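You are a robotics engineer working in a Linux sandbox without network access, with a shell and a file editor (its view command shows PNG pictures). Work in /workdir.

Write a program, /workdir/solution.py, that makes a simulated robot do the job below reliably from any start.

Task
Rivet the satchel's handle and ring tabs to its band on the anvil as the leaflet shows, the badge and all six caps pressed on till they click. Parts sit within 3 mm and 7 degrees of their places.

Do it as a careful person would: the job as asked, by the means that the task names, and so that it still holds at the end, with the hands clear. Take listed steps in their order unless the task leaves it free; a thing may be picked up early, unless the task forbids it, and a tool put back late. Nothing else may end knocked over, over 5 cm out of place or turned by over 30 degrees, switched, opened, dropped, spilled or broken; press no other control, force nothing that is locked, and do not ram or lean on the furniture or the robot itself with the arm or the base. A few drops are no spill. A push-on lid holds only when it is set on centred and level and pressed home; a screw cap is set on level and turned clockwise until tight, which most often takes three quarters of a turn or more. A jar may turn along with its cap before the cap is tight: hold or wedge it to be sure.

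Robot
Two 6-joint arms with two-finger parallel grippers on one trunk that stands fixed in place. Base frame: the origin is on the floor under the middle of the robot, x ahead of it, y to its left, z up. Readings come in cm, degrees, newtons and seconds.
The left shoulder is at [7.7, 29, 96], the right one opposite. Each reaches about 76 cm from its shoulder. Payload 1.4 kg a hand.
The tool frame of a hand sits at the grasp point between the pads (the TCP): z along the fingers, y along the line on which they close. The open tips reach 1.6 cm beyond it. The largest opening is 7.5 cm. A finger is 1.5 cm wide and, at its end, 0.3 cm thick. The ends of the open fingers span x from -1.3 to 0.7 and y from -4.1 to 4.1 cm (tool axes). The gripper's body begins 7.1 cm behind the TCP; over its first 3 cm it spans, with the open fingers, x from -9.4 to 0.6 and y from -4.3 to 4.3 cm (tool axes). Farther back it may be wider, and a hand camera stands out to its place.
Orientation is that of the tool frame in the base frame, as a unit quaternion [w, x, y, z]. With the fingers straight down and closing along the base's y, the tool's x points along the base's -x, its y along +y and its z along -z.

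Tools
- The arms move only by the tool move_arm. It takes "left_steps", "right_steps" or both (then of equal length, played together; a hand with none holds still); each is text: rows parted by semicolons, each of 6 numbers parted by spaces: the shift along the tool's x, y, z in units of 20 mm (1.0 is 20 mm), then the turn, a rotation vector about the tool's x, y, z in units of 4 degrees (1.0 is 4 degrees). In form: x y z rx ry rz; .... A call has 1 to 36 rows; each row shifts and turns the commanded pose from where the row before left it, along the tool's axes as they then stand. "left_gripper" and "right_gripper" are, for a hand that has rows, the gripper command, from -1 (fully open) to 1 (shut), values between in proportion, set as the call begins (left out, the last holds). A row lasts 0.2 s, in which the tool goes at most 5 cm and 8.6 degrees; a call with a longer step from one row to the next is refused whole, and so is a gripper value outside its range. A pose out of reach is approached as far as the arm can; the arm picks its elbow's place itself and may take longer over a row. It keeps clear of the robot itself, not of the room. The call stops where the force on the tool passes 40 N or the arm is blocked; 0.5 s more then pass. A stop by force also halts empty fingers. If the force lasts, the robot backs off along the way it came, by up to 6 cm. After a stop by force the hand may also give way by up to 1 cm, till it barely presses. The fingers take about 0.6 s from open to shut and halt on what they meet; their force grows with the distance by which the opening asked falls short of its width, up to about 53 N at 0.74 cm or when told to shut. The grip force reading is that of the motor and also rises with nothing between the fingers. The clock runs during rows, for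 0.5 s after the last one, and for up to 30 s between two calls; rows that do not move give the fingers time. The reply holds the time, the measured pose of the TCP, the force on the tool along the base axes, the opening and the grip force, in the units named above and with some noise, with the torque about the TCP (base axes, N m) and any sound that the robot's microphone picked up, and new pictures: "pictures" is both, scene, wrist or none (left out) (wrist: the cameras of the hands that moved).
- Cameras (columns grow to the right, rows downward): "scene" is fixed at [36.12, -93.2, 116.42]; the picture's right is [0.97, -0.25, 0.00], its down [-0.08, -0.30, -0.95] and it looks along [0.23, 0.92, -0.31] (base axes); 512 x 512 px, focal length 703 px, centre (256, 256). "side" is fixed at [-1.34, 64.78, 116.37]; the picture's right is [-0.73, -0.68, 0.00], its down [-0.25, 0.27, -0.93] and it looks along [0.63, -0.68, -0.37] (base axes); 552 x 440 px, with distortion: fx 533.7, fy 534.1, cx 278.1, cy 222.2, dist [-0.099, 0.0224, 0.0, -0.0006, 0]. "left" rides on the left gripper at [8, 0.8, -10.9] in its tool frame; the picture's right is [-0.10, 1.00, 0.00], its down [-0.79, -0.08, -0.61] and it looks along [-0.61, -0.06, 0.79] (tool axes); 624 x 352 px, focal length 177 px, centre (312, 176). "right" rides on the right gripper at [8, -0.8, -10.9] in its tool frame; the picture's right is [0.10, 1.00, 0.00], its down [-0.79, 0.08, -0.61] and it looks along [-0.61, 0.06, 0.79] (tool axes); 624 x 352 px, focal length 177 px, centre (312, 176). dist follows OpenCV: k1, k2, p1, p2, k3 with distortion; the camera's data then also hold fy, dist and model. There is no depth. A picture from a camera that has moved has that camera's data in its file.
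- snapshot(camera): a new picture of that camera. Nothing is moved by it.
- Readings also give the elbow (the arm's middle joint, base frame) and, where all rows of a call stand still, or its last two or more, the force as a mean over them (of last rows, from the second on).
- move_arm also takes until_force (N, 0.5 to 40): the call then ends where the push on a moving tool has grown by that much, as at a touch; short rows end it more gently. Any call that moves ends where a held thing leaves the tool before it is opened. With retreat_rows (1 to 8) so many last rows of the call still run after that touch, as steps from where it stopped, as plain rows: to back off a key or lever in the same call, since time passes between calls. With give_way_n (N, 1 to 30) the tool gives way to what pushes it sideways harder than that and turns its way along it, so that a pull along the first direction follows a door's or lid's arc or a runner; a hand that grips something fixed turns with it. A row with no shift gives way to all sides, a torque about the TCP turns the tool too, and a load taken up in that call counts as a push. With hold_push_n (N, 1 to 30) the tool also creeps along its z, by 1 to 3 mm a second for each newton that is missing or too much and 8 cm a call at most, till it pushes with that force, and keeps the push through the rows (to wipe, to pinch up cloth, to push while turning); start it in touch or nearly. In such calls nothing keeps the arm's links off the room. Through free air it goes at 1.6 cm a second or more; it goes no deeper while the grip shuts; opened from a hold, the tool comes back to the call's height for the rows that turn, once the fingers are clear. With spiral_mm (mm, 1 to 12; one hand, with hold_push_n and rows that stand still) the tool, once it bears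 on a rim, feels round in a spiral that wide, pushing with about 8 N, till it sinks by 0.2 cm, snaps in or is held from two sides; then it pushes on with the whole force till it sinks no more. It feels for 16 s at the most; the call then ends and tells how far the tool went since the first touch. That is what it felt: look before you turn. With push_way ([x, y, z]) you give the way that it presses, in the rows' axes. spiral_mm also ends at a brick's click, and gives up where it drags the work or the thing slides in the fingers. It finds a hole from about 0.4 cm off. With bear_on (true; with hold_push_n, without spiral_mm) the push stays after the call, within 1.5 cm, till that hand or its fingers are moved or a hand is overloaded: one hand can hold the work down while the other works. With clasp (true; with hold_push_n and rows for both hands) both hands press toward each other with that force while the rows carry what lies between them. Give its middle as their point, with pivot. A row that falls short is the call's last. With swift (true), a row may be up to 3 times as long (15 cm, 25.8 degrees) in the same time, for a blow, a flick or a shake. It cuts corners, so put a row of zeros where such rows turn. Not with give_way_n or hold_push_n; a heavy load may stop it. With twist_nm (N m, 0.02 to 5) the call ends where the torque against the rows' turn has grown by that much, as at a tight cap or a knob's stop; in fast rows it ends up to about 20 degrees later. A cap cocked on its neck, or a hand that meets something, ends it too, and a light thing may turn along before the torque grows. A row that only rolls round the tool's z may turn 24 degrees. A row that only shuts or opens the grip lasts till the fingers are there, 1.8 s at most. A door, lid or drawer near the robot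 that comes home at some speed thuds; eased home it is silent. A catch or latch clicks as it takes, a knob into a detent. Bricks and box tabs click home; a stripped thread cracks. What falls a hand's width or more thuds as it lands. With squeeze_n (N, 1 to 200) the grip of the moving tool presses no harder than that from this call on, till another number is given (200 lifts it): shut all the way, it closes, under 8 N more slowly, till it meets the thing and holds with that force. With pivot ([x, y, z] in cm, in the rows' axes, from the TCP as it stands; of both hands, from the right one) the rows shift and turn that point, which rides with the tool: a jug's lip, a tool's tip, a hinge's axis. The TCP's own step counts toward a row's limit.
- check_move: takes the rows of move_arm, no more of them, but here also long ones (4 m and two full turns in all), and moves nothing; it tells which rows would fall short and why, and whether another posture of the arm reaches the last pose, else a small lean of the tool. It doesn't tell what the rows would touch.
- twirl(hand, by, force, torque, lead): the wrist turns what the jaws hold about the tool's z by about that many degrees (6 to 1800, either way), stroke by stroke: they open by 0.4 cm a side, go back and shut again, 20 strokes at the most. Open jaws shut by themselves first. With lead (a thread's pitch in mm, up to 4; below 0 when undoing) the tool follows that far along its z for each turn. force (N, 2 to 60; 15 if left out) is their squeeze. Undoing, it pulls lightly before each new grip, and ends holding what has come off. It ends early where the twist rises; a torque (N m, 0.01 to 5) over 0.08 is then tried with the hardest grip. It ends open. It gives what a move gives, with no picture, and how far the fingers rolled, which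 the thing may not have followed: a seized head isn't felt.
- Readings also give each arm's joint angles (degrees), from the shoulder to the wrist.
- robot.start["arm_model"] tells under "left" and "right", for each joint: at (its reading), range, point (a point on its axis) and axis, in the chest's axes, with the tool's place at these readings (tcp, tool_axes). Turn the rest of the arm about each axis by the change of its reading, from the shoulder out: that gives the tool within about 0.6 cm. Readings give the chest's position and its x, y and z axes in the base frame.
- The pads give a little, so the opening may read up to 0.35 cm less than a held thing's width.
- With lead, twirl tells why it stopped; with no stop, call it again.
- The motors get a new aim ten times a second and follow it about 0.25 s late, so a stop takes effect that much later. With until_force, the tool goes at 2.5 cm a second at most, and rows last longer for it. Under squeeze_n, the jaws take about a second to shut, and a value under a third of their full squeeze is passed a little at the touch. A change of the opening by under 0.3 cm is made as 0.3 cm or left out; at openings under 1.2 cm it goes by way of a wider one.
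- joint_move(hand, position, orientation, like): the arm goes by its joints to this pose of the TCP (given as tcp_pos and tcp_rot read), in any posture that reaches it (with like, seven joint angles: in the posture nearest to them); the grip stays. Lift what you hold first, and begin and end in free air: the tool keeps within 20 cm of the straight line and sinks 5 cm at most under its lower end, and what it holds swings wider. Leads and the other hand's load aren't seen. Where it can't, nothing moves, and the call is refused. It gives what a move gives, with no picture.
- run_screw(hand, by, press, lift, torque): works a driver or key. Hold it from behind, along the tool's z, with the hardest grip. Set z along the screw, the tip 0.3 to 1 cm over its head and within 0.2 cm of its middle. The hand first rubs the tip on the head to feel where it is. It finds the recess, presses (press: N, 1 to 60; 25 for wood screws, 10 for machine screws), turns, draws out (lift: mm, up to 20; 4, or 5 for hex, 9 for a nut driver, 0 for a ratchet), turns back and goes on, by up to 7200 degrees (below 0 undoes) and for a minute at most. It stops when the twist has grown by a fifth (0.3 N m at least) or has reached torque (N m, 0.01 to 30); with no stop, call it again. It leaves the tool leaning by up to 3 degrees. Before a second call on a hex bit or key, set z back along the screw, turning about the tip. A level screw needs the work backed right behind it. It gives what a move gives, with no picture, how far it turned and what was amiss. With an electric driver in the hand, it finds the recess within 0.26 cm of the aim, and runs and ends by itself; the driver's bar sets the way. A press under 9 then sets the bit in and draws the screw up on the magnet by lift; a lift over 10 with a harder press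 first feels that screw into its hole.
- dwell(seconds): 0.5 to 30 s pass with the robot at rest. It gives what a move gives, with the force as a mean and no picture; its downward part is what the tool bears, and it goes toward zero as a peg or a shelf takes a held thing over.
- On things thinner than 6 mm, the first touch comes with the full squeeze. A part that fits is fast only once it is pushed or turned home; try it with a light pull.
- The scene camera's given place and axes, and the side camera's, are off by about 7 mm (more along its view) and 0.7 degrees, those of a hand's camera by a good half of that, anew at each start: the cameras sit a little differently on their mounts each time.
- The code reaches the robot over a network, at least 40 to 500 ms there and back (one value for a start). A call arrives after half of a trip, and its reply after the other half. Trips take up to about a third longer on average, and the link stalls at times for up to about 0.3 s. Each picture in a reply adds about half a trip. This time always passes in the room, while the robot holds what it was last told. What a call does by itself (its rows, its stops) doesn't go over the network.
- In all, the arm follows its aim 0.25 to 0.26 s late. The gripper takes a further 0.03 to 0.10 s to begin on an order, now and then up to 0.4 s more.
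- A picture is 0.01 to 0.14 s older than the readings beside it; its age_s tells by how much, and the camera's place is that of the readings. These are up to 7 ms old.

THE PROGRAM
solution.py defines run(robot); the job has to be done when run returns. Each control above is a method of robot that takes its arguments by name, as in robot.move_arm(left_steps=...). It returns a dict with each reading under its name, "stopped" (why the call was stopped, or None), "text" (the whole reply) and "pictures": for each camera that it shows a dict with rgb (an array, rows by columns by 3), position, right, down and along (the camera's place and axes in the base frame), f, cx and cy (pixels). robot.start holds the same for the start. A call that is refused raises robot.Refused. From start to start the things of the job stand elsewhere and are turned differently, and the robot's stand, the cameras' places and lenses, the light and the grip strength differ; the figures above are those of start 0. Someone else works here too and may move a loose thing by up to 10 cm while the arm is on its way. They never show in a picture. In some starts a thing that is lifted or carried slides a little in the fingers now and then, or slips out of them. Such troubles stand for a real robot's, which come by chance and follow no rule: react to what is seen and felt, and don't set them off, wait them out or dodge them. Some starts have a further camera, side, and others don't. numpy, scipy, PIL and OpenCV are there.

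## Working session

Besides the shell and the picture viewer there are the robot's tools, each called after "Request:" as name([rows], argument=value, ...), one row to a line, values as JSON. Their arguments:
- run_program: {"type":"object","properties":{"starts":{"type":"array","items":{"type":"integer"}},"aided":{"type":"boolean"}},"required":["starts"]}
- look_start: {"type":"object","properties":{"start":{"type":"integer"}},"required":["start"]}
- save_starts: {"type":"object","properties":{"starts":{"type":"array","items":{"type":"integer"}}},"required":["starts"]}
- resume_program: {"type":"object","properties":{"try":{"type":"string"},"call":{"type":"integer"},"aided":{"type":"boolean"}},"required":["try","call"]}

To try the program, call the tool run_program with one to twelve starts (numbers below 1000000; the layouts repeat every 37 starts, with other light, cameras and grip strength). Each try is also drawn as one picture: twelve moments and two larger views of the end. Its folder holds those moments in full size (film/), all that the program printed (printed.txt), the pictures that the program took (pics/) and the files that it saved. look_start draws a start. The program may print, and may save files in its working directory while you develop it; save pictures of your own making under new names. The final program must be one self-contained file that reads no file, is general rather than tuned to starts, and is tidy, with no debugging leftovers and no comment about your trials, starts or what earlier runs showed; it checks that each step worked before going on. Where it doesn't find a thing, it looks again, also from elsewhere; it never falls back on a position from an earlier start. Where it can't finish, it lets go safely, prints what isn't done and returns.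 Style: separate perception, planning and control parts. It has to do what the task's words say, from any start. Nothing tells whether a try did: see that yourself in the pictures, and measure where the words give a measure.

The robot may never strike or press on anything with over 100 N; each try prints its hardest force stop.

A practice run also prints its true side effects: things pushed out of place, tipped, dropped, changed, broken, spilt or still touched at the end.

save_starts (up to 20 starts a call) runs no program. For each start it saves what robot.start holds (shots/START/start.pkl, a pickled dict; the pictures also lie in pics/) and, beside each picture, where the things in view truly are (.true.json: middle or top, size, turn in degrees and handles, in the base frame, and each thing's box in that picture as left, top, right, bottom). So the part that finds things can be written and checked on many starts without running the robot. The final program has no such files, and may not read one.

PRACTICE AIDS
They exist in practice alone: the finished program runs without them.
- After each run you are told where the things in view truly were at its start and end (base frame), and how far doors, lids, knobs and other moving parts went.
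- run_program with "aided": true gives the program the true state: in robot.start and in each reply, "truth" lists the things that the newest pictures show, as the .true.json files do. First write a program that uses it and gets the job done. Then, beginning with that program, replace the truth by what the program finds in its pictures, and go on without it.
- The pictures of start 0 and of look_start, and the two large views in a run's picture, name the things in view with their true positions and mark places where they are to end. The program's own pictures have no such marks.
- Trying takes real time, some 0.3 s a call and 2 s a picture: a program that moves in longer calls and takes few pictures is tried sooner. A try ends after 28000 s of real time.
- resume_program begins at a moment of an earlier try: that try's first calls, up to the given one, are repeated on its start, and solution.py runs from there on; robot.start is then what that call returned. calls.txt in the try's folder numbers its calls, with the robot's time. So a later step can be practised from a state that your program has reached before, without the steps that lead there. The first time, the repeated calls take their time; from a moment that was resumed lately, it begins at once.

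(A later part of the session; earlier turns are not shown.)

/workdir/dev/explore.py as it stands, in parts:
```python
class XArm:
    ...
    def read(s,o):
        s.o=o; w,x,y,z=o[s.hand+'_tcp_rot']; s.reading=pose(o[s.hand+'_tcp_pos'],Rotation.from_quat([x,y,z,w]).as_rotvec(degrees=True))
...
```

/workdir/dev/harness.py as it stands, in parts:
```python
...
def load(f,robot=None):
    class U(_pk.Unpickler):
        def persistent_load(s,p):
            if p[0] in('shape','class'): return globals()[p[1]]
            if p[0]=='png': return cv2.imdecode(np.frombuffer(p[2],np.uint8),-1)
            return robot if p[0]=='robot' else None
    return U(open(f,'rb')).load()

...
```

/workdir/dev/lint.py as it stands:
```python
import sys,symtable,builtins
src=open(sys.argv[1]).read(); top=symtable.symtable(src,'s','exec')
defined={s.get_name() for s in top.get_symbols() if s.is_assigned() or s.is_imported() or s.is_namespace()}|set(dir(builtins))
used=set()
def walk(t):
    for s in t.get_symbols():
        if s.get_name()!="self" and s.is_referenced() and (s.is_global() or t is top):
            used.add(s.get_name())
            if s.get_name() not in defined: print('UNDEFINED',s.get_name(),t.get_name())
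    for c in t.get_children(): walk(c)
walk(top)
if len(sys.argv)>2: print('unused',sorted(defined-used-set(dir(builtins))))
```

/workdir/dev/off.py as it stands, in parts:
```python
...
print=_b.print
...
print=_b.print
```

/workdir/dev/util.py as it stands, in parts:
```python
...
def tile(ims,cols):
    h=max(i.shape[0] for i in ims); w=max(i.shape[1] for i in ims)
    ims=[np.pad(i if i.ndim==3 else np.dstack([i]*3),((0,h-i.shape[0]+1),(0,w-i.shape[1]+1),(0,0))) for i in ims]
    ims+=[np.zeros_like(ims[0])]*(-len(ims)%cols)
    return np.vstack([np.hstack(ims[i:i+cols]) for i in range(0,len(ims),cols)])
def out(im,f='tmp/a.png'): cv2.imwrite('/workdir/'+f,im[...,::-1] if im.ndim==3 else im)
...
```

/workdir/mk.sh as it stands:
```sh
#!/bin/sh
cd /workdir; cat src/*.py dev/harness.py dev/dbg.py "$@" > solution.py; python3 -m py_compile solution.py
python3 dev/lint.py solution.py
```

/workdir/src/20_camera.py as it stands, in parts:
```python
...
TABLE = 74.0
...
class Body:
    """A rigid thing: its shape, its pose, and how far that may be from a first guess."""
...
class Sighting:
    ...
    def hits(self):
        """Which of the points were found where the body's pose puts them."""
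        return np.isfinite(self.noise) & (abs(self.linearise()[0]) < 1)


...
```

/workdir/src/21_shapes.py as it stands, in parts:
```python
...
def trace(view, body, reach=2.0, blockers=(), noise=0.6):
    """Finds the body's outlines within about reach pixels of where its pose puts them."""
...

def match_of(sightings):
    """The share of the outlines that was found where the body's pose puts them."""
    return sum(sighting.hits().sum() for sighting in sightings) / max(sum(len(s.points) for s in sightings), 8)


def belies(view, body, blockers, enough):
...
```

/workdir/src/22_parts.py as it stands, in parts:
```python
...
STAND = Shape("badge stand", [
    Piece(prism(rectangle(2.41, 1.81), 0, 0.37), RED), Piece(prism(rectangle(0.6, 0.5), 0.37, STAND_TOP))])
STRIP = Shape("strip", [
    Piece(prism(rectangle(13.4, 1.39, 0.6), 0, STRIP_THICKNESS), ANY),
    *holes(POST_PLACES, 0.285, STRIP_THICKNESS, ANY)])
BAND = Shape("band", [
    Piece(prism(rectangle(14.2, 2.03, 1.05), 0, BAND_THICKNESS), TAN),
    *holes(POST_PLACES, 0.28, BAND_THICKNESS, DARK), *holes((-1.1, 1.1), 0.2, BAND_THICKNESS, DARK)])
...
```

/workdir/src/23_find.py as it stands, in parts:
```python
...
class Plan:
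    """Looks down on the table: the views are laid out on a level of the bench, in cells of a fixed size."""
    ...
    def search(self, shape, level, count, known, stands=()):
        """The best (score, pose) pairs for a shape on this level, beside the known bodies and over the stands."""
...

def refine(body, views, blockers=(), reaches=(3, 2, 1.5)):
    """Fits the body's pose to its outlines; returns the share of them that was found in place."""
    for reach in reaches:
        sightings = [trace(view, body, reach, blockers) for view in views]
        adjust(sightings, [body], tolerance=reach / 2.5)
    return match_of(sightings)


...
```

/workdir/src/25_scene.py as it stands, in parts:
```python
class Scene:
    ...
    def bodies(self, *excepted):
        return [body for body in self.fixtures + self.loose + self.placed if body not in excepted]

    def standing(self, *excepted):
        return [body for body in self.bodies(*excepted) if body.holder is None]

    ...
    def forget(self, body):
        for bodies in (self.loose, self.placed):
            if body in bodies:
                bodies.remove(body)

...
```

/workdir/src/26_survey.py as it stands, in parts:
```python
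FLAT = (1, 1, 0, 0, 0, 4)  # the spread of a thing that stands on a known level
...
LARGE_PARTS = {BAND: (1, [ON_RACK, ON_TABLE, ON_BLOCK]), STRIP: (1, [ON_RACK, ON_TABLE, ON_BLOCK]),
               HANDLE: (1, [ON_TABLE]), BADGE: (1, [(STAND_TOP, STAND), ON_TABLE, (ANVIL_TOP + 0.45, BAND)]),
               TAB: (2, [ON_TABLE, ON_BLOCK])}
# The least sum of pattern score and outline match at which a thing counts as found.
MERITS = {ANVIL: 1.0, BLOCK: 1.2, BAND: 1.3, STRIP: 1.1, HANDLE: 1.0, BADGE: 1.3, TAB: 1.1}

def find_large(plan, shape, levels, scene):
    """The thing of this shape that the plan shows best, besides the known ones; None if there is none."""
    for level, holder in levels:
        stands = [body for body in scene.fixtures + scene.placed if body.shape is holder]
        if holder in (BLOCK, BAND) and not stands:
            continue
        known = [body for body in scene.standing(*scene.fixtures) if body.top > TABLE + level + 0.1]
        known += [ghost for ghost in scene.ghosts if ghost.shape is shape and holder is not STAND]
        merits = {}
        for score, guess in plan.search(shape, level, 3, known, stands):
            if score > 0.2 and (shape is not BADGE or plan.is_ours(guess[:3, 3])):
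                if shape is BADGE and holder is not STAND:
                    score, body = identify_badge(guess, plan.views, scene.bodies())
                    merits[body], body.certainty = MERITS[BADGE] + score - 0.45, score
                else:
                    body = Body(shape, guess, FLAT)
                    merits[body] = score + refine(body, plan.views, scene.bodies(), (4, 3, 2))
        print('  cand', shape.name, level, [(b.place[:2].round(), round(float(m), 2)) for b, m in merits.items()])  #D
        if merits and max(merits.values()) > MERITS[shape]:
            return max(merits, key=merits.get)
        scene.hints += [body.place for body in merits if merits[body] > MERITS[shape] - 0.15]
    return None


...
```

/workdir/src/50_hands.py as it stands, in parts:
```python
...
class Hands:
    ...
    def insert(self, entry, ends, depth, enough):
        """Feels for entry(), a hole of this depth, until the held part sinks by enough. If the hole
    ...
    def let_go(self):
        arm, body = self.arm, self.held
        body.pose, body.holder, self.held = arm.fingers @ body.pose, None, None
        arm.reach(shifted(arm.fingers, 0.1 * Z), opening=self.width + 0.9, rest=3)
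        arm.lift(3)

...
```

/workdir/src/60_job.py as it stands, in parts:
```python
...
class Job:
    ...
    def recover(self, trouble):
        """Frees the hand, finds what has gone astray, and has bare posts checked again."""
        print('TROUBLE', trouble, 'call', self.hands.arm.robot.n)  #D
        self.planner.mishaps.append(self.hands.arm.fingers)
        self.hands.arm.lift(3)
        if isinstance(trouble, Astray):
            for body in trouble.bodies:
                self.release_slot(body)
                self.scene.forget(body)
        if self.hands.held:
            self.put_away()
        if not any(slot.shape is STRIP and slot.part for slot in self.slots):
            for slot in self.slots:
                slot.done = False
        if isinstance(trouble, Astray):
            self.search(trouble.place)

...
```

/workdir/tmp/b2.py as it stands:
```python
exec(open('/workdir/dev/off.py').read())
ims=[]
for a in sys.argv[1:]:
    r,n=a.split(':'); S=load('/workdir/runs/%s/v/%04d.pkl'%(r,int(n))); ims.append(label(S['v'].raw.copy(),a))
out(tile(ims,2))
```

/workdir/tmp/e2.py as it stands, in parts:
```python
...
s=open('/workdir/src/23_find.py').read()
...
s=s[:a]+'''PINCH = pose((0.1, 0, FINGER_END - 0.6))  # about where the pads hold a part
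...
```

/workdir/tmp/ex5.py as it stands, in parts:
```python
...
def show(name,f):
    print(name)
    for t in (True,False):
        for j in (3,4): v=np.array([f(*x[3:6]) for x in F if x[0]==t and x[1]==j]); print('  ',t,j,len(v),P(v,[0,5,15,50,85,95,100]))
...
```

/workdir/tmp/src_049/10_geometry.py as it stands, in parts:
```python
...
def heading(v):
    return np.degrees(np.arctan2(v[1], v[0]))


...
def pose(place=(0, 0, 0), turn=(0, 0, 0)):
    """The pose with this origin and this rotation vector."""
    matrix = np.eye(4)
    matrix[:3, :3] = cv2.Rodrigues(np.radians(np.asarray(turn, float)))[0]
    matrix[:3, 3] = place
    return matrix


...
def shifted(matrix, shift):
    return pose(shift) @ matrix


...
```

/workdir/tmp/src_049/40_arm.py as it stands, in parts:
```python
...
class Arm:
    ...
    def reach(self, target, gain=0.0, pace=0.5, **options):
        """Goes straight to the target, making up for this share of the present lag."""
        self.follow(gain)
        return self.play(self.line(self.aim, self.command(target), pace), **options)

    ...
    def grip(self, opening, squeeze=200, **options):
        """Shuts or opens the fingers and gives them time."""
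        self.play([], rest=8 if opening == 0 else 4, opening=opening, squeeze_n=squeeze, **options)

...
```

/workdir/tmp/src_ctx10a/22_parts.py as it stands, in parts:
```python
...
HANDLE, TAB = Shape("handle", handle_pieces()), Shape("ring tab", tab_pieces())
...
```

```bash
cd /workdir && ls runs/051_start67/v | tr -d '.pkl' | awk '($1+0>=655 && $1+0<=690) || ($1+0>=720 && $1+0<=745)|| ($1+0>=1150 && $1+0<=1180)' | tr '\n' ' '; cat > tmp/b5.py <<'E'
exec(open('/workdir/dev/off.py').read())
import sys
run=sys.argv[1]; lo,hi=map(int,sys.argv[2:4]); shape=globals()[sys.argv[4]]
S=[load(f) for f in sorted(glob.glob('/workdir/runs/%s/v/*.pkl'%run)) if lo<=int(f[-8:-4])<=hi]
V=[s['v'] for s in S]; sc=S[-1]['sc']
for b in sc.bodies():
    if b.shape is shape: sc.forget(b)
plan=Plan(V,sc.bench,[sc.anvil,*sc.placed])
for level,holder in LARGE_PARTS[shape][1]:
    stands=[b for b in sc.fixtures+sc.placed if b.shape is holder]
    known=[b for b in sc.standing(*sc.fixtures) if b.top>TABLE+level+0.1]
    for score,guess in plan.search(shape,level,3,known,stands):
        b=Body(shape,guess,FLAT); m=refine(b,V,sc.bodies(),(4,3,2)); print(level,b.place,'%.0f score %.2f match %.2f'%(heading(b.pose[:3,0]),score,m),[len(trace(v,b,2,sc.bodies()).points) for v in V][:9])
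out(tile([v.raw for v in V[:6]],2))
E
python3 tmp/b5.py 051_start67 270 278 STRIP; python3 tmp/b5.py 051_start67 296 351 STRIP; python3 tmp/b5.py 051_start67 270 278 STRIP >/dev/null; cp tmp/a.png tmp/b.png; python3 tmp/b2.py 051_start67:668 051_start67:728 051_start67:1168 051_start67:1180
```

```text
0663 0665 0668 0670 0672 0675 0677 0680 0682 0683 0684 0685 0686 0687 0688 0689 0690 0721 0722 0723 0724 0725 0726 0727 0728 0729 0732 0735 0744 1151 1154 1156 1166 1168 1171 1173 1174 1175 1176 1177 1178 1179 1180 2.0 [37.61 37.84 76.  ] -3 score 0.66 match 0.55 [582, 454, 30]
2.0 [40.18 37.68 76.  ] -3 score 0.40 match 0.38 [581, 463, 30]
2.0 [33.02 38.09 76.  ] -3 score 0.40 match 0.40 [577, 350, 32]
0 [31.36 -8.12 74.  ] 75 score 0.42 match 0.00 [0, 12, 0]
0 [ 39.89 -27.43  74.  ] -89 score 0.40 match 0.12 [0, 1, 0]
0 [59.84  0.12 74.  ] -48 score 0.39 match 0.35 [0, 5, 34]
1.2 [ 39.61 -21.22  75.2 ] -90 score 0.35 match 0.33 [0, 22, 0]
1.2 [ 40.13 -16.96  75.2 ] -90 score 0.35 match 0.35 [0, 40, 0]
1.2 [ 38.7  -13.46  75.2 ] -94 score 0.34 match 0.52 [0, 32, 0]
2.0 [37.6  37.85 76.  ] -3 score 0.58 match 0.60 [101, 0, 104, 0, 177, 197, 0, 61, 0]
2.0 [42.27 37.55 76.  ] -3 score 0.37 match 0.47 [83, 0, 135, 0, 195, 162, 24, 74, 0]
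2.0 [35.08 37.98 76.  ] -3 score 0.36 match 0.48 [94, 0, 86, 0, 153, 210, 0, 57, 0]
0 [ 37.   -22.92  74.  ] -0 score 0.29 match 0.38 [107, 88, 30, 208, 0, 100, 0, 0, 30]
0 [ 39.79 -22.9   74.  ] -0 score 0.26 match 0.41 [59, 156, 30, 178, 0, 119, 0, 0, 87]
0 [ 33.97 -22.9   74.  ] -0 score 0.26 match 0.38 [100, 25, 35, 252, 0, 30, 0, 0, 11]
1.2 [ 40.69 -23.12  75.2 ] 0 score 0.24 match 0.22 [238, 261, 30, 259, 0, 194, 0, 0, 129]
1.2 [36.2  -8.52 75.2 ] 0 score 0.23 match 0.20 [277, 0, 30, 40, 249, 327, 0, 340, 0]
1.2 [ 36.2 -23.2  75.2] -0 score 0.23 match 0.26 [250, 107, 31, 316, 0, 110, 0, 0, 34]
```

View /workdir/tmp/b.png

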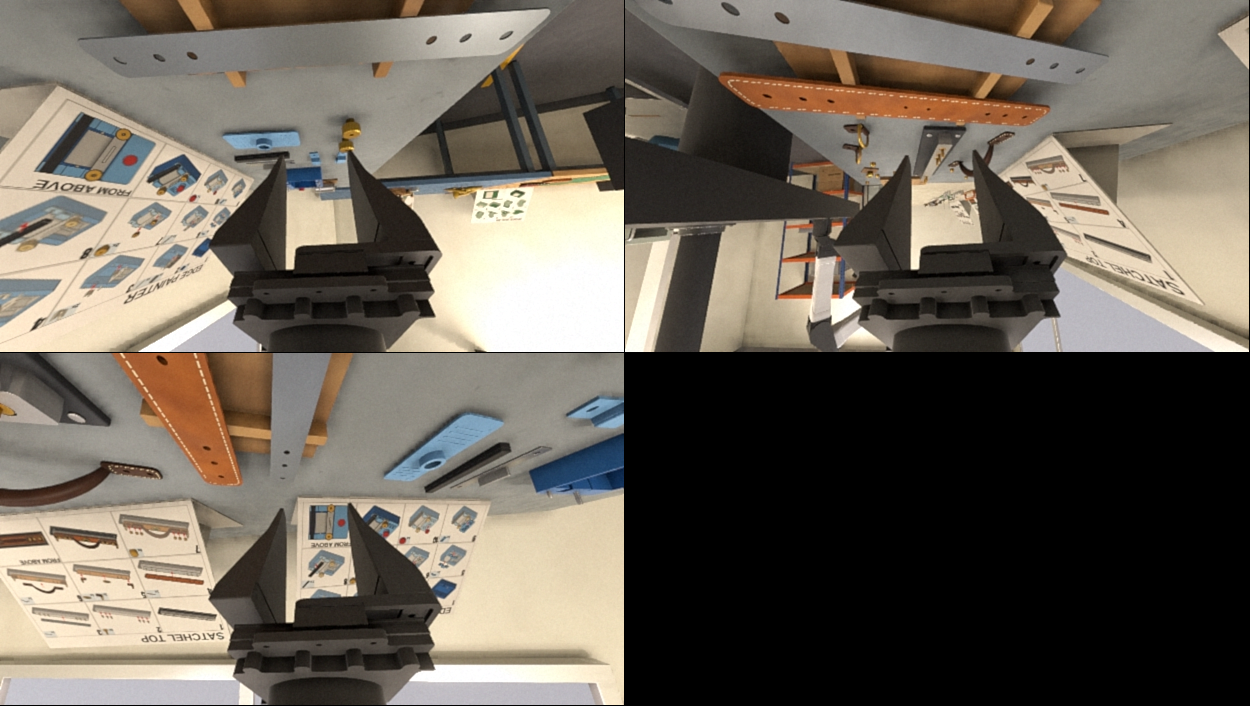

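View /workdir/tmp/a.png

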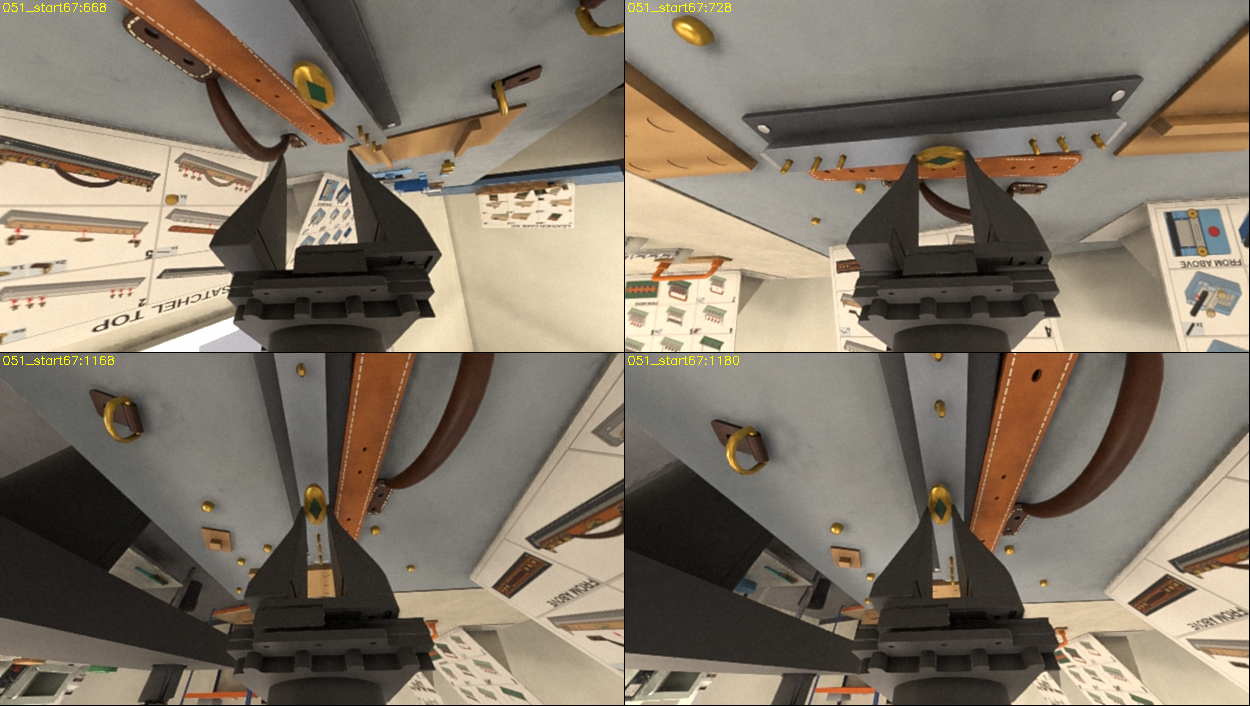

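```bash
cd /workdir && cp -r src tmp/src_051 && python3 - <<'E'
import sys; sys.path.insert(0,'/workdir/dev'); from sub import sub
sub('26','''        known += [ghost for ghost in scene.ghosts if ghost.shape is shape and holder is not STAND]
''','')
sub('21','''def match_of(sightings):
    """The share of the outlines that was found where the body's pose puts them."""
    return sum(sighting.hits().sum() for sighting in sightings) / max(sum(len(s.points) for s in sightings), 8)
''','''def match_of(sightings):
    """The share of the outlines that was found where the body's pose puts them; less if few of them show."""
    fewest = max([8, *(sighting.body.shape.radius ** 2 / 2 for sighting in sightings)])
    return sum(sighting.hits().sum() for sighting in sightings) / max(sum(len(s.points) for s in sightings), fewest)
''')
sub('26','STRIP: 1.1, HANDLE','STRIP: 1.0, HANDLE')
sub('50','''        arm.reach(shifted(arm.fingers, 0.1 * Z), opening=self.width + 0.9, rest=3)
''','''        arm.reach(shifted(arm.fingers, 0.25 * Z))  # friction holds the hand still; it only stops leaning
        arm.grip(self.width + 0.9)
''')
sub('60','''        """Frees the hand, finds what has gone astray, and has bare posts checked again."""''','''        """Frees the hand, finds what has gone astray, and has the top layer on the anvil checked again."""''')
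sub('60','''        if not any(slot.shape is STRIP and slot.part for slot in self.slots):
            for slot in self.slots:
                slot.done = False
''','''        if not self.snaps:
            covers = [slot for slot in self.slots if slot.shape in (STRIP, BAND) and slot.part]
            for slot in covers[-1:] or self.slots:
                slot.done = False
''')
E
grep -n "match_of\|belies(" src/*.py | cut -c1-170; grep -h "belies" runs/04[89]*/dev.txt runs/050*/dev.txt | awk '$2>40 && $2<110' | sort -k3 | head -20
```

```text
src/21_shapes.py:129:def match_of(sightings):
src/21_shapes.py:135:def belies(view, body, blockers, enough):
src/21_shapes.py:138:    print('  belies', len(sighting.points), '%.2f' % match_of([sighting]))  #D
src/21_shapes.py:139:    return len(sighting.points) > enough and match_of([sighting]) < 0.4
src/21_shapes.py:143:    """As match_of, but of the outlines that fix the body along its x or its y, whichever do worse."""
src/23_find.py:131:    return match_of(sightings)
src/23_find.py:232:        start, match = body.pose, match_of([trace(view, body, 1.5, blockers)])
src/50_hands.py:113:        if belies(views[0], body, self.scene.bodies(), 7 if body.shape.radius < 5 else -1):
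src/50_hands.py:164:        if not 0.75 * grasp.width - 0.1 < arm.opening < grasp.width + 0.3 or belies(view, body, self.scene.bodies(), 40):
src/60_job.py:255:        return not belies(view, slot.part, self.scene.bodies(), 40) or measure(
  belies 92 0.01
  belies 53 0.25
  belies 70 0.43
  belies 103 0.50
  belies 80 0.56
  belies 76 0.62
  belies 54 0.63
  belies 75 0.65
  belies 75 0.67
  belies 62 0.69
  belies 63 0.71
  belies 80 0.71
  belies 85 0.71
  belies 86 0.71
  belies 87 0.71
  belies 60 0.72
  belies 90 0.72
  belies 73 0.73
  belies 88 0.73
  belies 60 0.75
```

```bash
cd /workdir && python3 - <<'E'
import sys; sys.path.insert(0,'/workdir/dev'); from sub import sub
sub('21','''def match_of(sightings):
    """The share of the outlines that was found where the body's pose puts them; less if few of them show."""
    fewest = max([8, *(sighting.body.shape.radius ** 2 / 2 for sighting in sightings)])
''','''def match_of(sightings, fewest=8):
    """The share of the outlines that was found where the body's pose puts them; less if too few points show."""
''')
sub('23','''def refine(body, views, blockers=(), reaches=(3, 2, 1.5)):''','''def refine(body, views, blockers=(), reaches=(3, 2, 1.5), fewest=8):''')
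sub('23','''    return match_of(sightings)

''','''    return match_of(sightings, fewest)

''')
sub('26','merits[body] = score + refine(body, plan.views, scene.bodies(), (4, 3, 2))','merits[body] = score + refine(body, plan.views, scene.bodies(), (4, 3, 2), 8 + shape.radius ** 2)')
E
grep -h "cand strip" runs/04[6-9]*/dev.txt runs/050*/dev.txt | head -70 | cut -c1-140 | sed 's/array//g' | awk '{print}' | head -50; ./mk.sh
```

```text
  cand strip 2.0 [(([53., 29.]), 1.48), (([48., 28.]), 1.01), (([57., 30.]), 1.01)]
  cand strip 2.0 [(([51., 34.]), 1.28), (([46., 35.]), 0.9), (([53., 33.]), 0.93)]
  cand strip 2.0 [(([59., 30.]), 1.26), (([57., 31.]), 1.0), (([61., 29.]), 1.03)]
  cand strip 2.0 [(([59., 18.]), 0.61), (([55., 21.]), 0.55), (([64., 35.]), 0.66)]
  cand strip 0 [(([46.,  7.]), 0.57), (([47., 11.]), 0.55), (([66.,  5.]), 0.49)]
  cand strip 2.0 [(([61., 17.]), 0.58), (([53., 28.]), 0.47), (([51., 21.]), 0.43)]
  cand strip 0 [(([46., -6.]), 0.78), (([47., 11.]), 0.56), (([71., -7.]), 0.49)]
  cand strip 2.0 [(([66., 26.]), 0.6), (([63., 17.]), 0.55), (([54., 29.]), 0.59)]
  cand strip 0 [(([ 80., -19.]), 0.83), (([ 79., -17.]), 0.82), (([ 81., -20.]), 0.84)]
  cand strip 2.0 [(([66., 26.]), 0.58), (([51., 19.]), 0.52), (([63., 17.]), 0.53)]
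  cand strip 0 [(([ 41., -16.]), 0.89), (([45.,  5.]), 0.52), (([ 42., -13.]), 0.67)]
  cand strip 2.0 [(([51., 22.]), 0.61), (([51., 30.]), 0.58), (([54., 30.]), 0.75)]
  cand strip 0 [(([39., 46.]), 0.63), (([ 62., -36.]), 0.93), (([43., 34.]), 0.53)]
  cand strip 2.0 [(([51., 22.]), 0.61), (([51., 30.]), 0.58), (([54., 30.]), 0.75)]
  cand strip 0 [(([39., 46.]), 0.63), (([43., 34.]), 0.53), (([41., 43.]), 0.64)]
  cand strip 2.0 [(([61., 31.]), 0.55), (([57., 32.]), 0.56), (([59., 38.]), 0.84)]
  cand strip 0 [(([57.,  1.]), 0.43), (([45., 46.]), 0.58), (([47., 41.]), 0.63)]
  cand strip 2.0 [(([61., 31.]), 0.55), (([57., 32.]), 0.56), (([59., 38.]), 0.84)]
  cand strip 0 [(([57.,  1.]), 0.43), (([45., 46.]), 0.58), (([47., 41.]), 0.63)]
  cand strip 2.0 [(([62., 17.]), 0.53), (([61., 32.]), 0.68), (([50., 32.]), 0.5)]
  cand strip 0 [(([45., 46.]), 0.58), (([47., 41.]), 0.63), (([44.,  7.]), 0.47)]
  cand strip 2.0 [(([40., 43.]), 1.47), (([38., 42.]), 1.07), (([42., 44.]), 1.09)]
  cand strip 2.0 [(([41., 35.]), 1.59), (([36., 35.]), 1.06), (([45., 36.]), 1.03)]
  cand strip 2.0 [(([71., 24.]), 1.29), (([70., 26.]), 0.93), (([73., 23.]), 0.93)]
  cand strip 2.0 [(([52., 27.]), 1.47), (([54., 27.]), 1.1), (([50., 28.]), 1.03)]
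  cand strip 2.0 [(([56., 35.]), 1.51), (([51., 34.]), 1.0), (([58., 36.]), 1.05)]
  cand strip 2.0 [(([44., 39.]), 1.4), (([42., 39.]), 1.03), (([46., 40.]), 1.0)]
  cand strip 2.0 [(([40., 43.]), 1.39), (([38., 42.]), 1.06), (([42., 44.]), 1.0)]
  cand strip 2.0 [(([49., 39.]), 1.19), (([46., 40.]), 0.93), (([51., 39.]), 0.91)]
  cand strip 2.0 [(([72., 24.]), 1.3), (([73., 23.]), 0.96), (([70., 26.]), 0.92)]
  cand strip 2.0 [(([50., 39.]), 1.45), (([45., 40.]), 1.01), (([54., 38.]), 0.96)]
  cand strip 2.0 [(([40., 38.]), 1.36), (([37., 38.]), 1.02), (([44., 39.]), 0.91)]
  cand strip 2.0 [(([42., 34.]), 1.43), (([45., 33.]), 1.07), (([40., 35.]), 1.05)]
  cand strip 2.0 [(([39., 26.]), 1.6), (([37., 26.]), 1.16), (([44., 26.]), 1.08)]
  cand strip 2.0 [(([42., 45.]), 1.36), (([46., 44.]), 0.94), (([39., 46.]), 1.01)]
  cand strip 2.0 [(([46., 32.]), 1.42), (([41., 31.]), 0.99), (([48., 32.]), 1.07)]
  cand strip 2.0 [(([40., 43.]), 1.32), (([38., 42.]), 1.04), (([42., 44.]), 1.0)]
  cand strip 2.0 [(([49., 39.]), 1.32), (([51., 39.]), 0.98), (([44., 40.]), 0.91)]
  cand strip 2.0 [(([72., 24.]), 1.18), (([73., 23.]), 0.87), (([70., 26.]), 0.85)]
  cand strip 2.0 [(([51., 34.]), 1.43), (([47., 35.]), 0.98), (([53., 33.]), 1.02)]
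  cand strip 2.0 [(([59., 30.]), 1.47), (([62., 29.]), 1.09), (([55., 32.]), 0.93)]
  cand strip 2.0 [(([41., 35.]), 1.62), (([36., 35.]), 1.09), (([46., 36.]), 1.07)]
  cand strip 2.0 [(([40., 36.]), 1.48), (([42., 35.]), 1.08), (([36., 37.]), 1.02)]
  cand strip 2.0 [(([36., 37.]), 1.49), (([38., 36.]), 1.1), (([31., 38.]), 1.05)]
  cand strip 2.0 [(([46., 37.]), 1.48), (([48., 37.]), 1.07), (([41., 37.]), 1.0)]
  cand strip 2.0 [(([54., 22.]), 1.52), (([51., 22.]), 1.1), (([58., 21.]), 0.99)]
```

```bash
cd /workdir && cat > final.sh <<'E'
#!/bin/sh
cd /workdir; cat src/*.py | grep -v '#D$' > ${1:-solution.py}; python3 -m py_compile ${1:-solution.py}; python3 dev/lint.py ${1:-solution.py}
E
chmod +x final.sh; ./final.sh tmp/clean.py; wc -l tmp/clean.py; grep -n "print(" tmp/clean.py; awk 'length>125' tmp/clean.py | wc -l; ./mk.sh
```

```text
2723 tmp/clean.py
2719:        print("Stopped: %s." % trouble)
2723:            print("Not done: %s." % slot)
2
```

Request:
run_program(starts=[69,70,71,72,73,74], aided=false)

```text
start 69: the program ran to its end; ended at 4889 s after 1403 calls; force stops 0; side effects: none; picture: runs/052_start69/film.png
truly, at the start (base frame, cm): stiffening strip middle [43.2, 38.7, 76.1], turned 0.0 degrees; leather band middle [43.2, 32.0, 76.2], turned 0.0 degrees; rivet post middle [63.7, -14.7, 74.8], turned 146.0 degrees; rivet post middle [60.0, -7.3, 74.8], turned 23.0 degrees; rivet post middle [69.6, -1.2, 74.8], turned -127.0 degrees; rivet post middle [50.1, -21.5, 76.0], turned -89.0 degrees; rivet post middle [49.9, -7.6, 74.8], turned -44.0 degrees; leather handle middle [59.4, 9.5, 76.7], turned -89.0 degrees; ring tab middle [34.8, 21.1, 75.5], turned -86.0 degrees; ring tab middle [67.7, 8.6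, 75.5], turned -149.0 degrees; rivet cap middle [56.9, -20.7, 75.7], turned -35.0 degrees; rivet cap middle [40.0, -3.6, 74.5], turned 28.0 degrees; rivet cap middle [54.8, -2.9, 75.3], turned 175.0 degrees; rivet cap middle [36.2, 4.2, 74.5], turned -167.0 degrees; rivet cap middle [40.2, 8.8, 74.5], turned 12.0 degrees; oval badge middle [46.2, 6.9, 75.6], turned -55.0 degrees
truly, at the end (base frame, cm): stiffening strip middle [43.2, 38.7, 76.1], turned 0.0 degrees; leather band middle [43.2, 32.0, 76.2], turned 0.0 degrees; rivet post middle [54.4, 4.3, 75.6], turned 58.0 degrees; rivet post middle [52.5, -3.2, 77.2], turned 117.0 degrees; rivet post middle [52.5, 18.6, 77.2], turned 110.0 degrees; rivet post middle [52.5, -0.6, 77.2], turned -71.0 degrees; rivet post middle [52.4, 16.5, 77.2], turned 18.0 degrees; rivet post middle [52.5, 21.1, 77.2], turned 47.0 degrees; leather handle middle [59.4, 9.5, 76.7], turned -89.0 degrees; ring tab middle [34.8, 21.1, 75.5], turned -86.0 degrees; ring tab middle [36.9, 10.2, 75.5], turned 151.0 degrees; rivet cap middle [56.9, -20.7, 75.7], turned -35.0 degrees; rivet cap middle [40.0, -3.6, 74.5], turned 28.0 degrees; rivet cap middle [54.8, -2.9, 75.3], turned 175.0 degrees; rivet cap middle [36.2, 4.2, 74.5], turned -167.0 degrees; rivet cap middle [54.2, 12.7, 75.3], turned -77.0 degrees

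start 70: the program ran to its end; ended at 1517 s after 486 calls; force stops 0; side effects: none; picture: runs/052_start70/film.png
truly, at the start (base frame, cm): stiffening strip middle [39.4, 30.0, 76.1], turned -7.0 degrees; leather band middle [38.7, 23.3, 76.2], turned -7.0 degrees; rivet post middle [22.4, 7.1, 74.8], turned -104.0 degrees; rivet post middle [53.2, -25.2, 74.8], turned 16.0 degrees; rivet post middle [48.8, -22.7, 74.8], turned -144.0 degrees; rivet post middle [44.2, 11.4, 75.6], turned 60.0 degrees; rivet post middle [57.3, -19.7, 74.8], turned -160.0 degrees; rivet post middle [28.4, -8.4, 74.8], turned -74.0 degrees; leather handle middle [62.7, 4.4, 76.7], turned 93.0 degrees; ring tab middle [36.5, 8.9, 75.5], turned -126.0 degrees; ring tab middle [28.9, 7.3, 75.5], turned -113.0 degrees; rivet cap middle [28.6, 1.2, 74.5], turned -118.0 degrees; rivet cap middle [30.3, -12.5, 74.5], turned 173.0 degrees; rivet cap middle [26.1, -4.7, 74.5], turned -113.0 degrees; rivet cap middle [26.1, -21.9, 74.5], turned 174.0 degrees; rivet cap middle [54.3, -8.8, 74.5], turned -123.0 degrees
truly, at the end (base frame, cm): stiffening strip middle [39.4, 30.0, 76.1], turned -7.0 degrees; leather band middle [38.7, 23.3, 76.2], turned -7.0 degrees; rivet post middle [42.6, -10.7, 77.2], turned 0.0 degrees; rivet post middle [42.4, 6.5, 77.2], turned 107.0 degrees; rivet post middle [42.4, 8.5, 77.2], turned -50.0 degrees; rivet post middle [44.2, 11.4, 75.6], turned 60.0 degrees; rivet post middle [42.4, -13.1, 77.2], turned -72.0 degrees; rivet post middle [42.4, 11.0, 77.2], turned 16.0 degrees; leather handle middle [62.7, 4.4, 76.7], turned 93.0 degrees; ring tab middle [32.3, -4.5, 75.5], turned 120.0 degrees; ring tab middle [29.0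, 7.6, 75.5], turned -113.0 degrees; rivet cap middle [28.6, 1.2, 74.5], turned -118.0 degrees; rivet cap middle [30.3, -12.5, 74.5], turned 173.0 degrees; rivet cap middle [26.1, -4.7, 74.5], turned -113.0 degrees; rivet cap middle [26.1, -21.9, 74.5], turned 174.0 degrees; rivet cap middle [54.3, -8.8, 74.5], turned -123.0 degrees

start 71: the program ran to its end; ended at 2386 s after 716 calls; force stops 0; side effects: none; picture: runs/052_start71/film.png
truly, at the start (base frame, cm): stiffening strip middle [36.1, 24.8, 76.1], turned -15.0 degrees; leather band middle [34.3, 18.3, 76.2], turned -15.0 degrees; rivet post middle [33.8, -38.4, 74.8], turned -156.0 degrees; rivet post middle [24.5, -22.9, 74.8], turned 89.0 degrees; rivet post middle [32.1, -13.8, 74.8], turned -54.0 degrees; rivet post middle [43.2, -6.0, 74.8], turned -113.0 degrees; rivet post middle [35.8, -7.2, 75.6], turned 159.0 degrees; rivet post middle [19.6, -17.2, 74.8], turned 25.0 degrees; leather handle middle [52.1, -17.6, 76.7], turned 94.0 degrees; ring tab middle [50.2, -2.7, 75.5], turned 63.0 degrees; ring tab middle [45.3, -10.1, 75.5], turned -84.0 degrees; rivet cap middle [22.2, -8.0, 74.5], turned 32.0 degrees; rivet cap middle [31.2, -9.2, 74.5], turned -49.0 degrees; rivet cap middle [21.0, -29.9, 74.5], turned 78.0 degrees; rivet cap middle [30.1, 0.7, 74.5], turned 167.0 degrees; rivet cap middle [35.7, -16.3, 75.3], turned -73.0 degrees
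truly, at the end (base frame, cm): stiffening strip middle [36.1, 24.8, 76.1], turned -15.0 degrees; leather band middle [34.3, 18.3, 76.2], turned -15.0 degrees; rivet post middle [37.5, 1.5, 77.2], turned -3.0 degrees; rivet post middle [37.6, -18.2, 77.2], turned 179.0 degrees; rivet post middle [37.5, 3.6, 77.2], turned -175.0 degrees; rivet post middle [37.5, 6.1, 77.2], turned 178.0 degrees; rivet post middle [35.8, -7.2, 75.6], turned 159.0 degrees; rivet post middle [37.5, -15.7, 77.2], turned 114.0 degrees; leather handle middle [52.1, -17.6, 76.7], turned 94.0 degrees; ring tab middle [50.2, -2.7, 75.5], turned 63.0 degrees; ring tab middle [45.3, -10.1, 75.5], turned -84.0 degrees; rivet cap middle [22.2, -8.0, 74.5], turned 32.0 degrees; rivet cap middle [31.2, -9.2, 74.5], turned -49.0 degrees; rivet cap middle [20.9, -30.0, 74.5], turned 81.0 degrees; rivet cap middle [30.1, 0.7, 74.5], turned 167.0 degrees; rivet cap middle [27.7, 7.9, 74.5], turned -13.0 degrees

start 72: the program ran to its end; ended at 2564 s after 839 calls; force stops 0; side effects: none; picture: runs/052_start72/film.png
truly, at the start (base frame, cm): stiffening strip middle [41.3, 22.6, 76.1], turned 16.0 degrees; leather band middle [43.2, 16.2, 76.2], turned 16.0 degrees; rivet post middle [53.0, -10.7, 74.4], turned 105.0 degrees; rivet post middle [37.9, -8.9, 74.8], turned 131.0 degrees; rivet post middle [51.3, -33.4, 74.8], turned 23.0 degrees; rivet post middle [63.4, -16.5, 74.8], turned 16.0 degrees; rivet post middle [46.6, -31.5, 76.0], turned 123.0 degrees; rivet post middle [44.9, -22.5, 74.4], turned -20.0 degrees; leather handle middle [55.3, -17.4, 76.7], turned 92.0 degrees; ring tab middle [53.7, 2.7, 75.5], turned 5.0 degrees; ring tab middle [64.4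, -21.0, 75.5], turned -95.0 degrees; rivet cap middle [29.1, -5.6, 74.5], turned -40.0 degrees; rivet cap middle [56.8, -2.7, 74.5], turned -102.0 degrees; rivet cap middle [62.0, -33.0, 74.5], turned -22.0 degrees; rivet cap middle [61.0, -0.3, 74.5], turned 132.0 degrees; rivet cap middle [28.8, -21.6, 74.5], turned 62.0 degrees
truly, at the end (base frame, cm): stiffening strip middle [47.5, -5.9, 76.7], turned -90.0 degrees; leather band middle [47.4, -5.9, 76.9], turned -90.0 degrees; rivet post middle [47.4, -13.5, 77.2], turned 44.0 degrees; rivet post middle [47.4, 6.1, 77.2], turned -146.0 degrees; rivet post middle [47.5, 1.5, 77.2], turned 104.0 degrees; rivet post middle [47.4, -18.1, 77.2], turned -76.0 degrees; rivet post middle [47.5, 3.7, 77.2], turned -146.0 degrees; rivet post middle [47.5, -15.6, 77.2], turned -145.0 degrees; leather handle middle [47.5, -5.9, 79.7], turned 90.0 degrees; ring tab middle [47.5, 6.6, 78.6], turned 90.0 degrees; ring tab middle [47.4, -18.6, 78.6], turned -90.0 degrees; rivet cap middle [47.4, 6.1, 78.0], turned -9.0 degrees; rivet cap middle [47.4, -13.5, 78.0], turned -41.0 degrees; rivet cap middle [47.5, -15.6, 78.0], turned -53.0 degrees; rivet cap middle [47.5, 3.7, 78.0], turned 162.0 degrees; rivet cap middle [47.5, 1.5, 78.0], turned 121.0 degrees

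start 73: the program ran to its end; ended at 2836 s after 998 calls; force stops 0; side effects: none; picture: runs/052_start73/film.png
truly, at the start (base frame, cm): stiffening strip middle [35.6, 35.8, 76.1], turned 13.0 degrees; leather band middle [37.1, 29.3, 76.2], turned 13.0 degrees; rivet post middle [53.7, -16.4, 74.8], turned -141.0 degrees; rivet post middle [35.6, 13.4, 74.8], turned -55.0 degrees; rivet post middle [26.1, 3.5, 74.8], turned -44.0 degrees; rivet post middle [42.6, -14.0, 76.0], turned -4.0 degrees; rivet post middle [40.8, -3.7, 75.6], turned -99.0 degrees; rivet post middle [48.8, -21.2, 74.8], turned 156.0 degrees; leather handle middle [57.4, 4.0, 76.7], turned 94.0 degrees; ring tab middle [26.3, -6.0, 75.5], turned 113.0 degrees; ring tab middle [29.5, 19.5, 75.5], turned 27.0 degrees; rivet cap middle [49.7, 6.2, 74.5], turned -118.0 degrees; rivet cap middle [51.5, -0.7, 74.5], turned -21.0 degrees; rivet cap middle [61.4, -12.7, 74.5], turned -174.0 degrees; rivet cap middle [25.2, -19.8, 74.5], turned 117.0 degrees; rivet cap middle [35.0, -6.6, 74.5], turned -84.0 degrees
truly, at the end (base frame, cm): stiffening strip middle [41.6, 8.9, 76.7], turned -85.0 degrees; leather band middle [41.6, 8.9, 76.9], turned -85.0 degrees; rivet post middle [40.6, 20.9, 77.1], turned 50.0 degrees; leather handle middle [41.5, 8.8, 79.7], turned 96.0 degrees; ring tab middle [42.6, -3.7, 78.6], turned -89.0 degrees; ring tab middle [40.5, 21.4, 78.6], turned 84.0 degrees; rivet cap middle [42.5, -0.7, 78.0], turned -122.0 degrees; rivet cap middle [42.3, 1.4, 78.0], turned -103.0 degrees; rivet cap middle [26.3, -0.5, 74.5], turned -132.0 degrees; rivet cap middle [40.9, 16.3, 78.0], turned 167.0 degrees; rivet cap middle [40.5,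 20.9, 78.0], turned -19.0 degrees; rivet cap middle [42.6, -3.1, 78.0], turned 12.0 degrees; oval badge middle [41.6, 8.9, 77.2], turned -85.0 degrees; thumb nut middle [33.5, 51.0, 75.1], turned -90.0 degrees; strap rest middle [36.4, 32.4, 75.0], turned -77.0 degrees; thumb nut middle [33.5, 57.0, 75.1], turned -90.0 degrees

start 74: the program ran to its end; ended at 2801 s after 970 calls; force stops 0; side effects: none; picture: runs/052_start74/film.png
truly, at the start (base frame, cm): stiffening strip middle [53.3, 29.8, 76.1], turned 10.0 degrees; leather band middle [54.5, 23.2, 76.2], turned 10.0 degrees; rivet post middle [62.4, -20.1, 74.8], turned 134.0 degrees; rivet post middle [44.4, -18.9, 74.8], turned -88.0 degrees; rivet post middle [56.7, -24.3, 74.4], turned -106.0 degrees; rivet post middle [60.8, -13.7, 74.8], turned -179.0 degrees; rivet post middle [34.7, -8.2, 74.8], turned 99.0 degrees; rivet post middle [66.5, -17.4, 74.8], turned -147.0 degrees; leather handle middle [69.7, 3.1, 76.7], turned 72.0 degrees; ring tab middle [39.9, 12.7, 75.5], turned -160.0 degrees; ring tab middle [57.7, 5.5, 75.5], turned 96.0 degrees; rivet cap middle [69.0, -24.1, 74.5], turned -178.0 degrees; rivet cap middle [48.4, 8.0, 74.6], turned -87.0 degrees; rivet cap middle [33.7, -24.8, 74.5], turned -141.0 degrees; rivet cap middle [47.6, 2.9, 74.5], turned 72.0 degrees; rivet cap middle [61.2, -6.9, 74.5], turned -24.0 degrees
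truly, at the end (base frame, cm): stiffening strip middle [52.5, -1.0, 76.7], turned -90.0 degrees; leather band middle [52.5, -0.9, 76.9], turned -90.0 degrees; rivet post middle [52.4, 6.5, 77.2], turned 145.0 degrees; rivet post middle [52.5, -8.5, 77.2], turned -14.0 degrees; rivet post middle [52.5, 8.6, 77.2], turned -168.0 degrees; rivet post middle [52.4, 11.1, 77.2], turned 165.0 degrees; leather handle middle [52.5, -0.9, 79.7], turned 90.0 degrees; ring tab middle [52.4, -13.6, 78.6], turned -91.0 degrees; ring tab middle [52.5, 11.7, 78.6], turned 87.0 degrees; rivet cap middle [52.5, -10.6, 78.0], turned -152.0 degrees; rivet cap middle [52.4, 11.1, 78.0], turned 50.0 degrees; rivet cap middle [52.4, 6.5, 78.0], turned -81.0 degrees; rivet cap middle [52.5, -8.5, 78.0], turned 146.0 degrees; rivet cap middle [52.5, 8.6, 78.0], turned 6.0 degrees; rivet cap middle [52.4, -13.1, 78.0], turned -61.0 degrees; oval badge middle [52.5, -0.9, 77.2], turned -89.0 degrees
```

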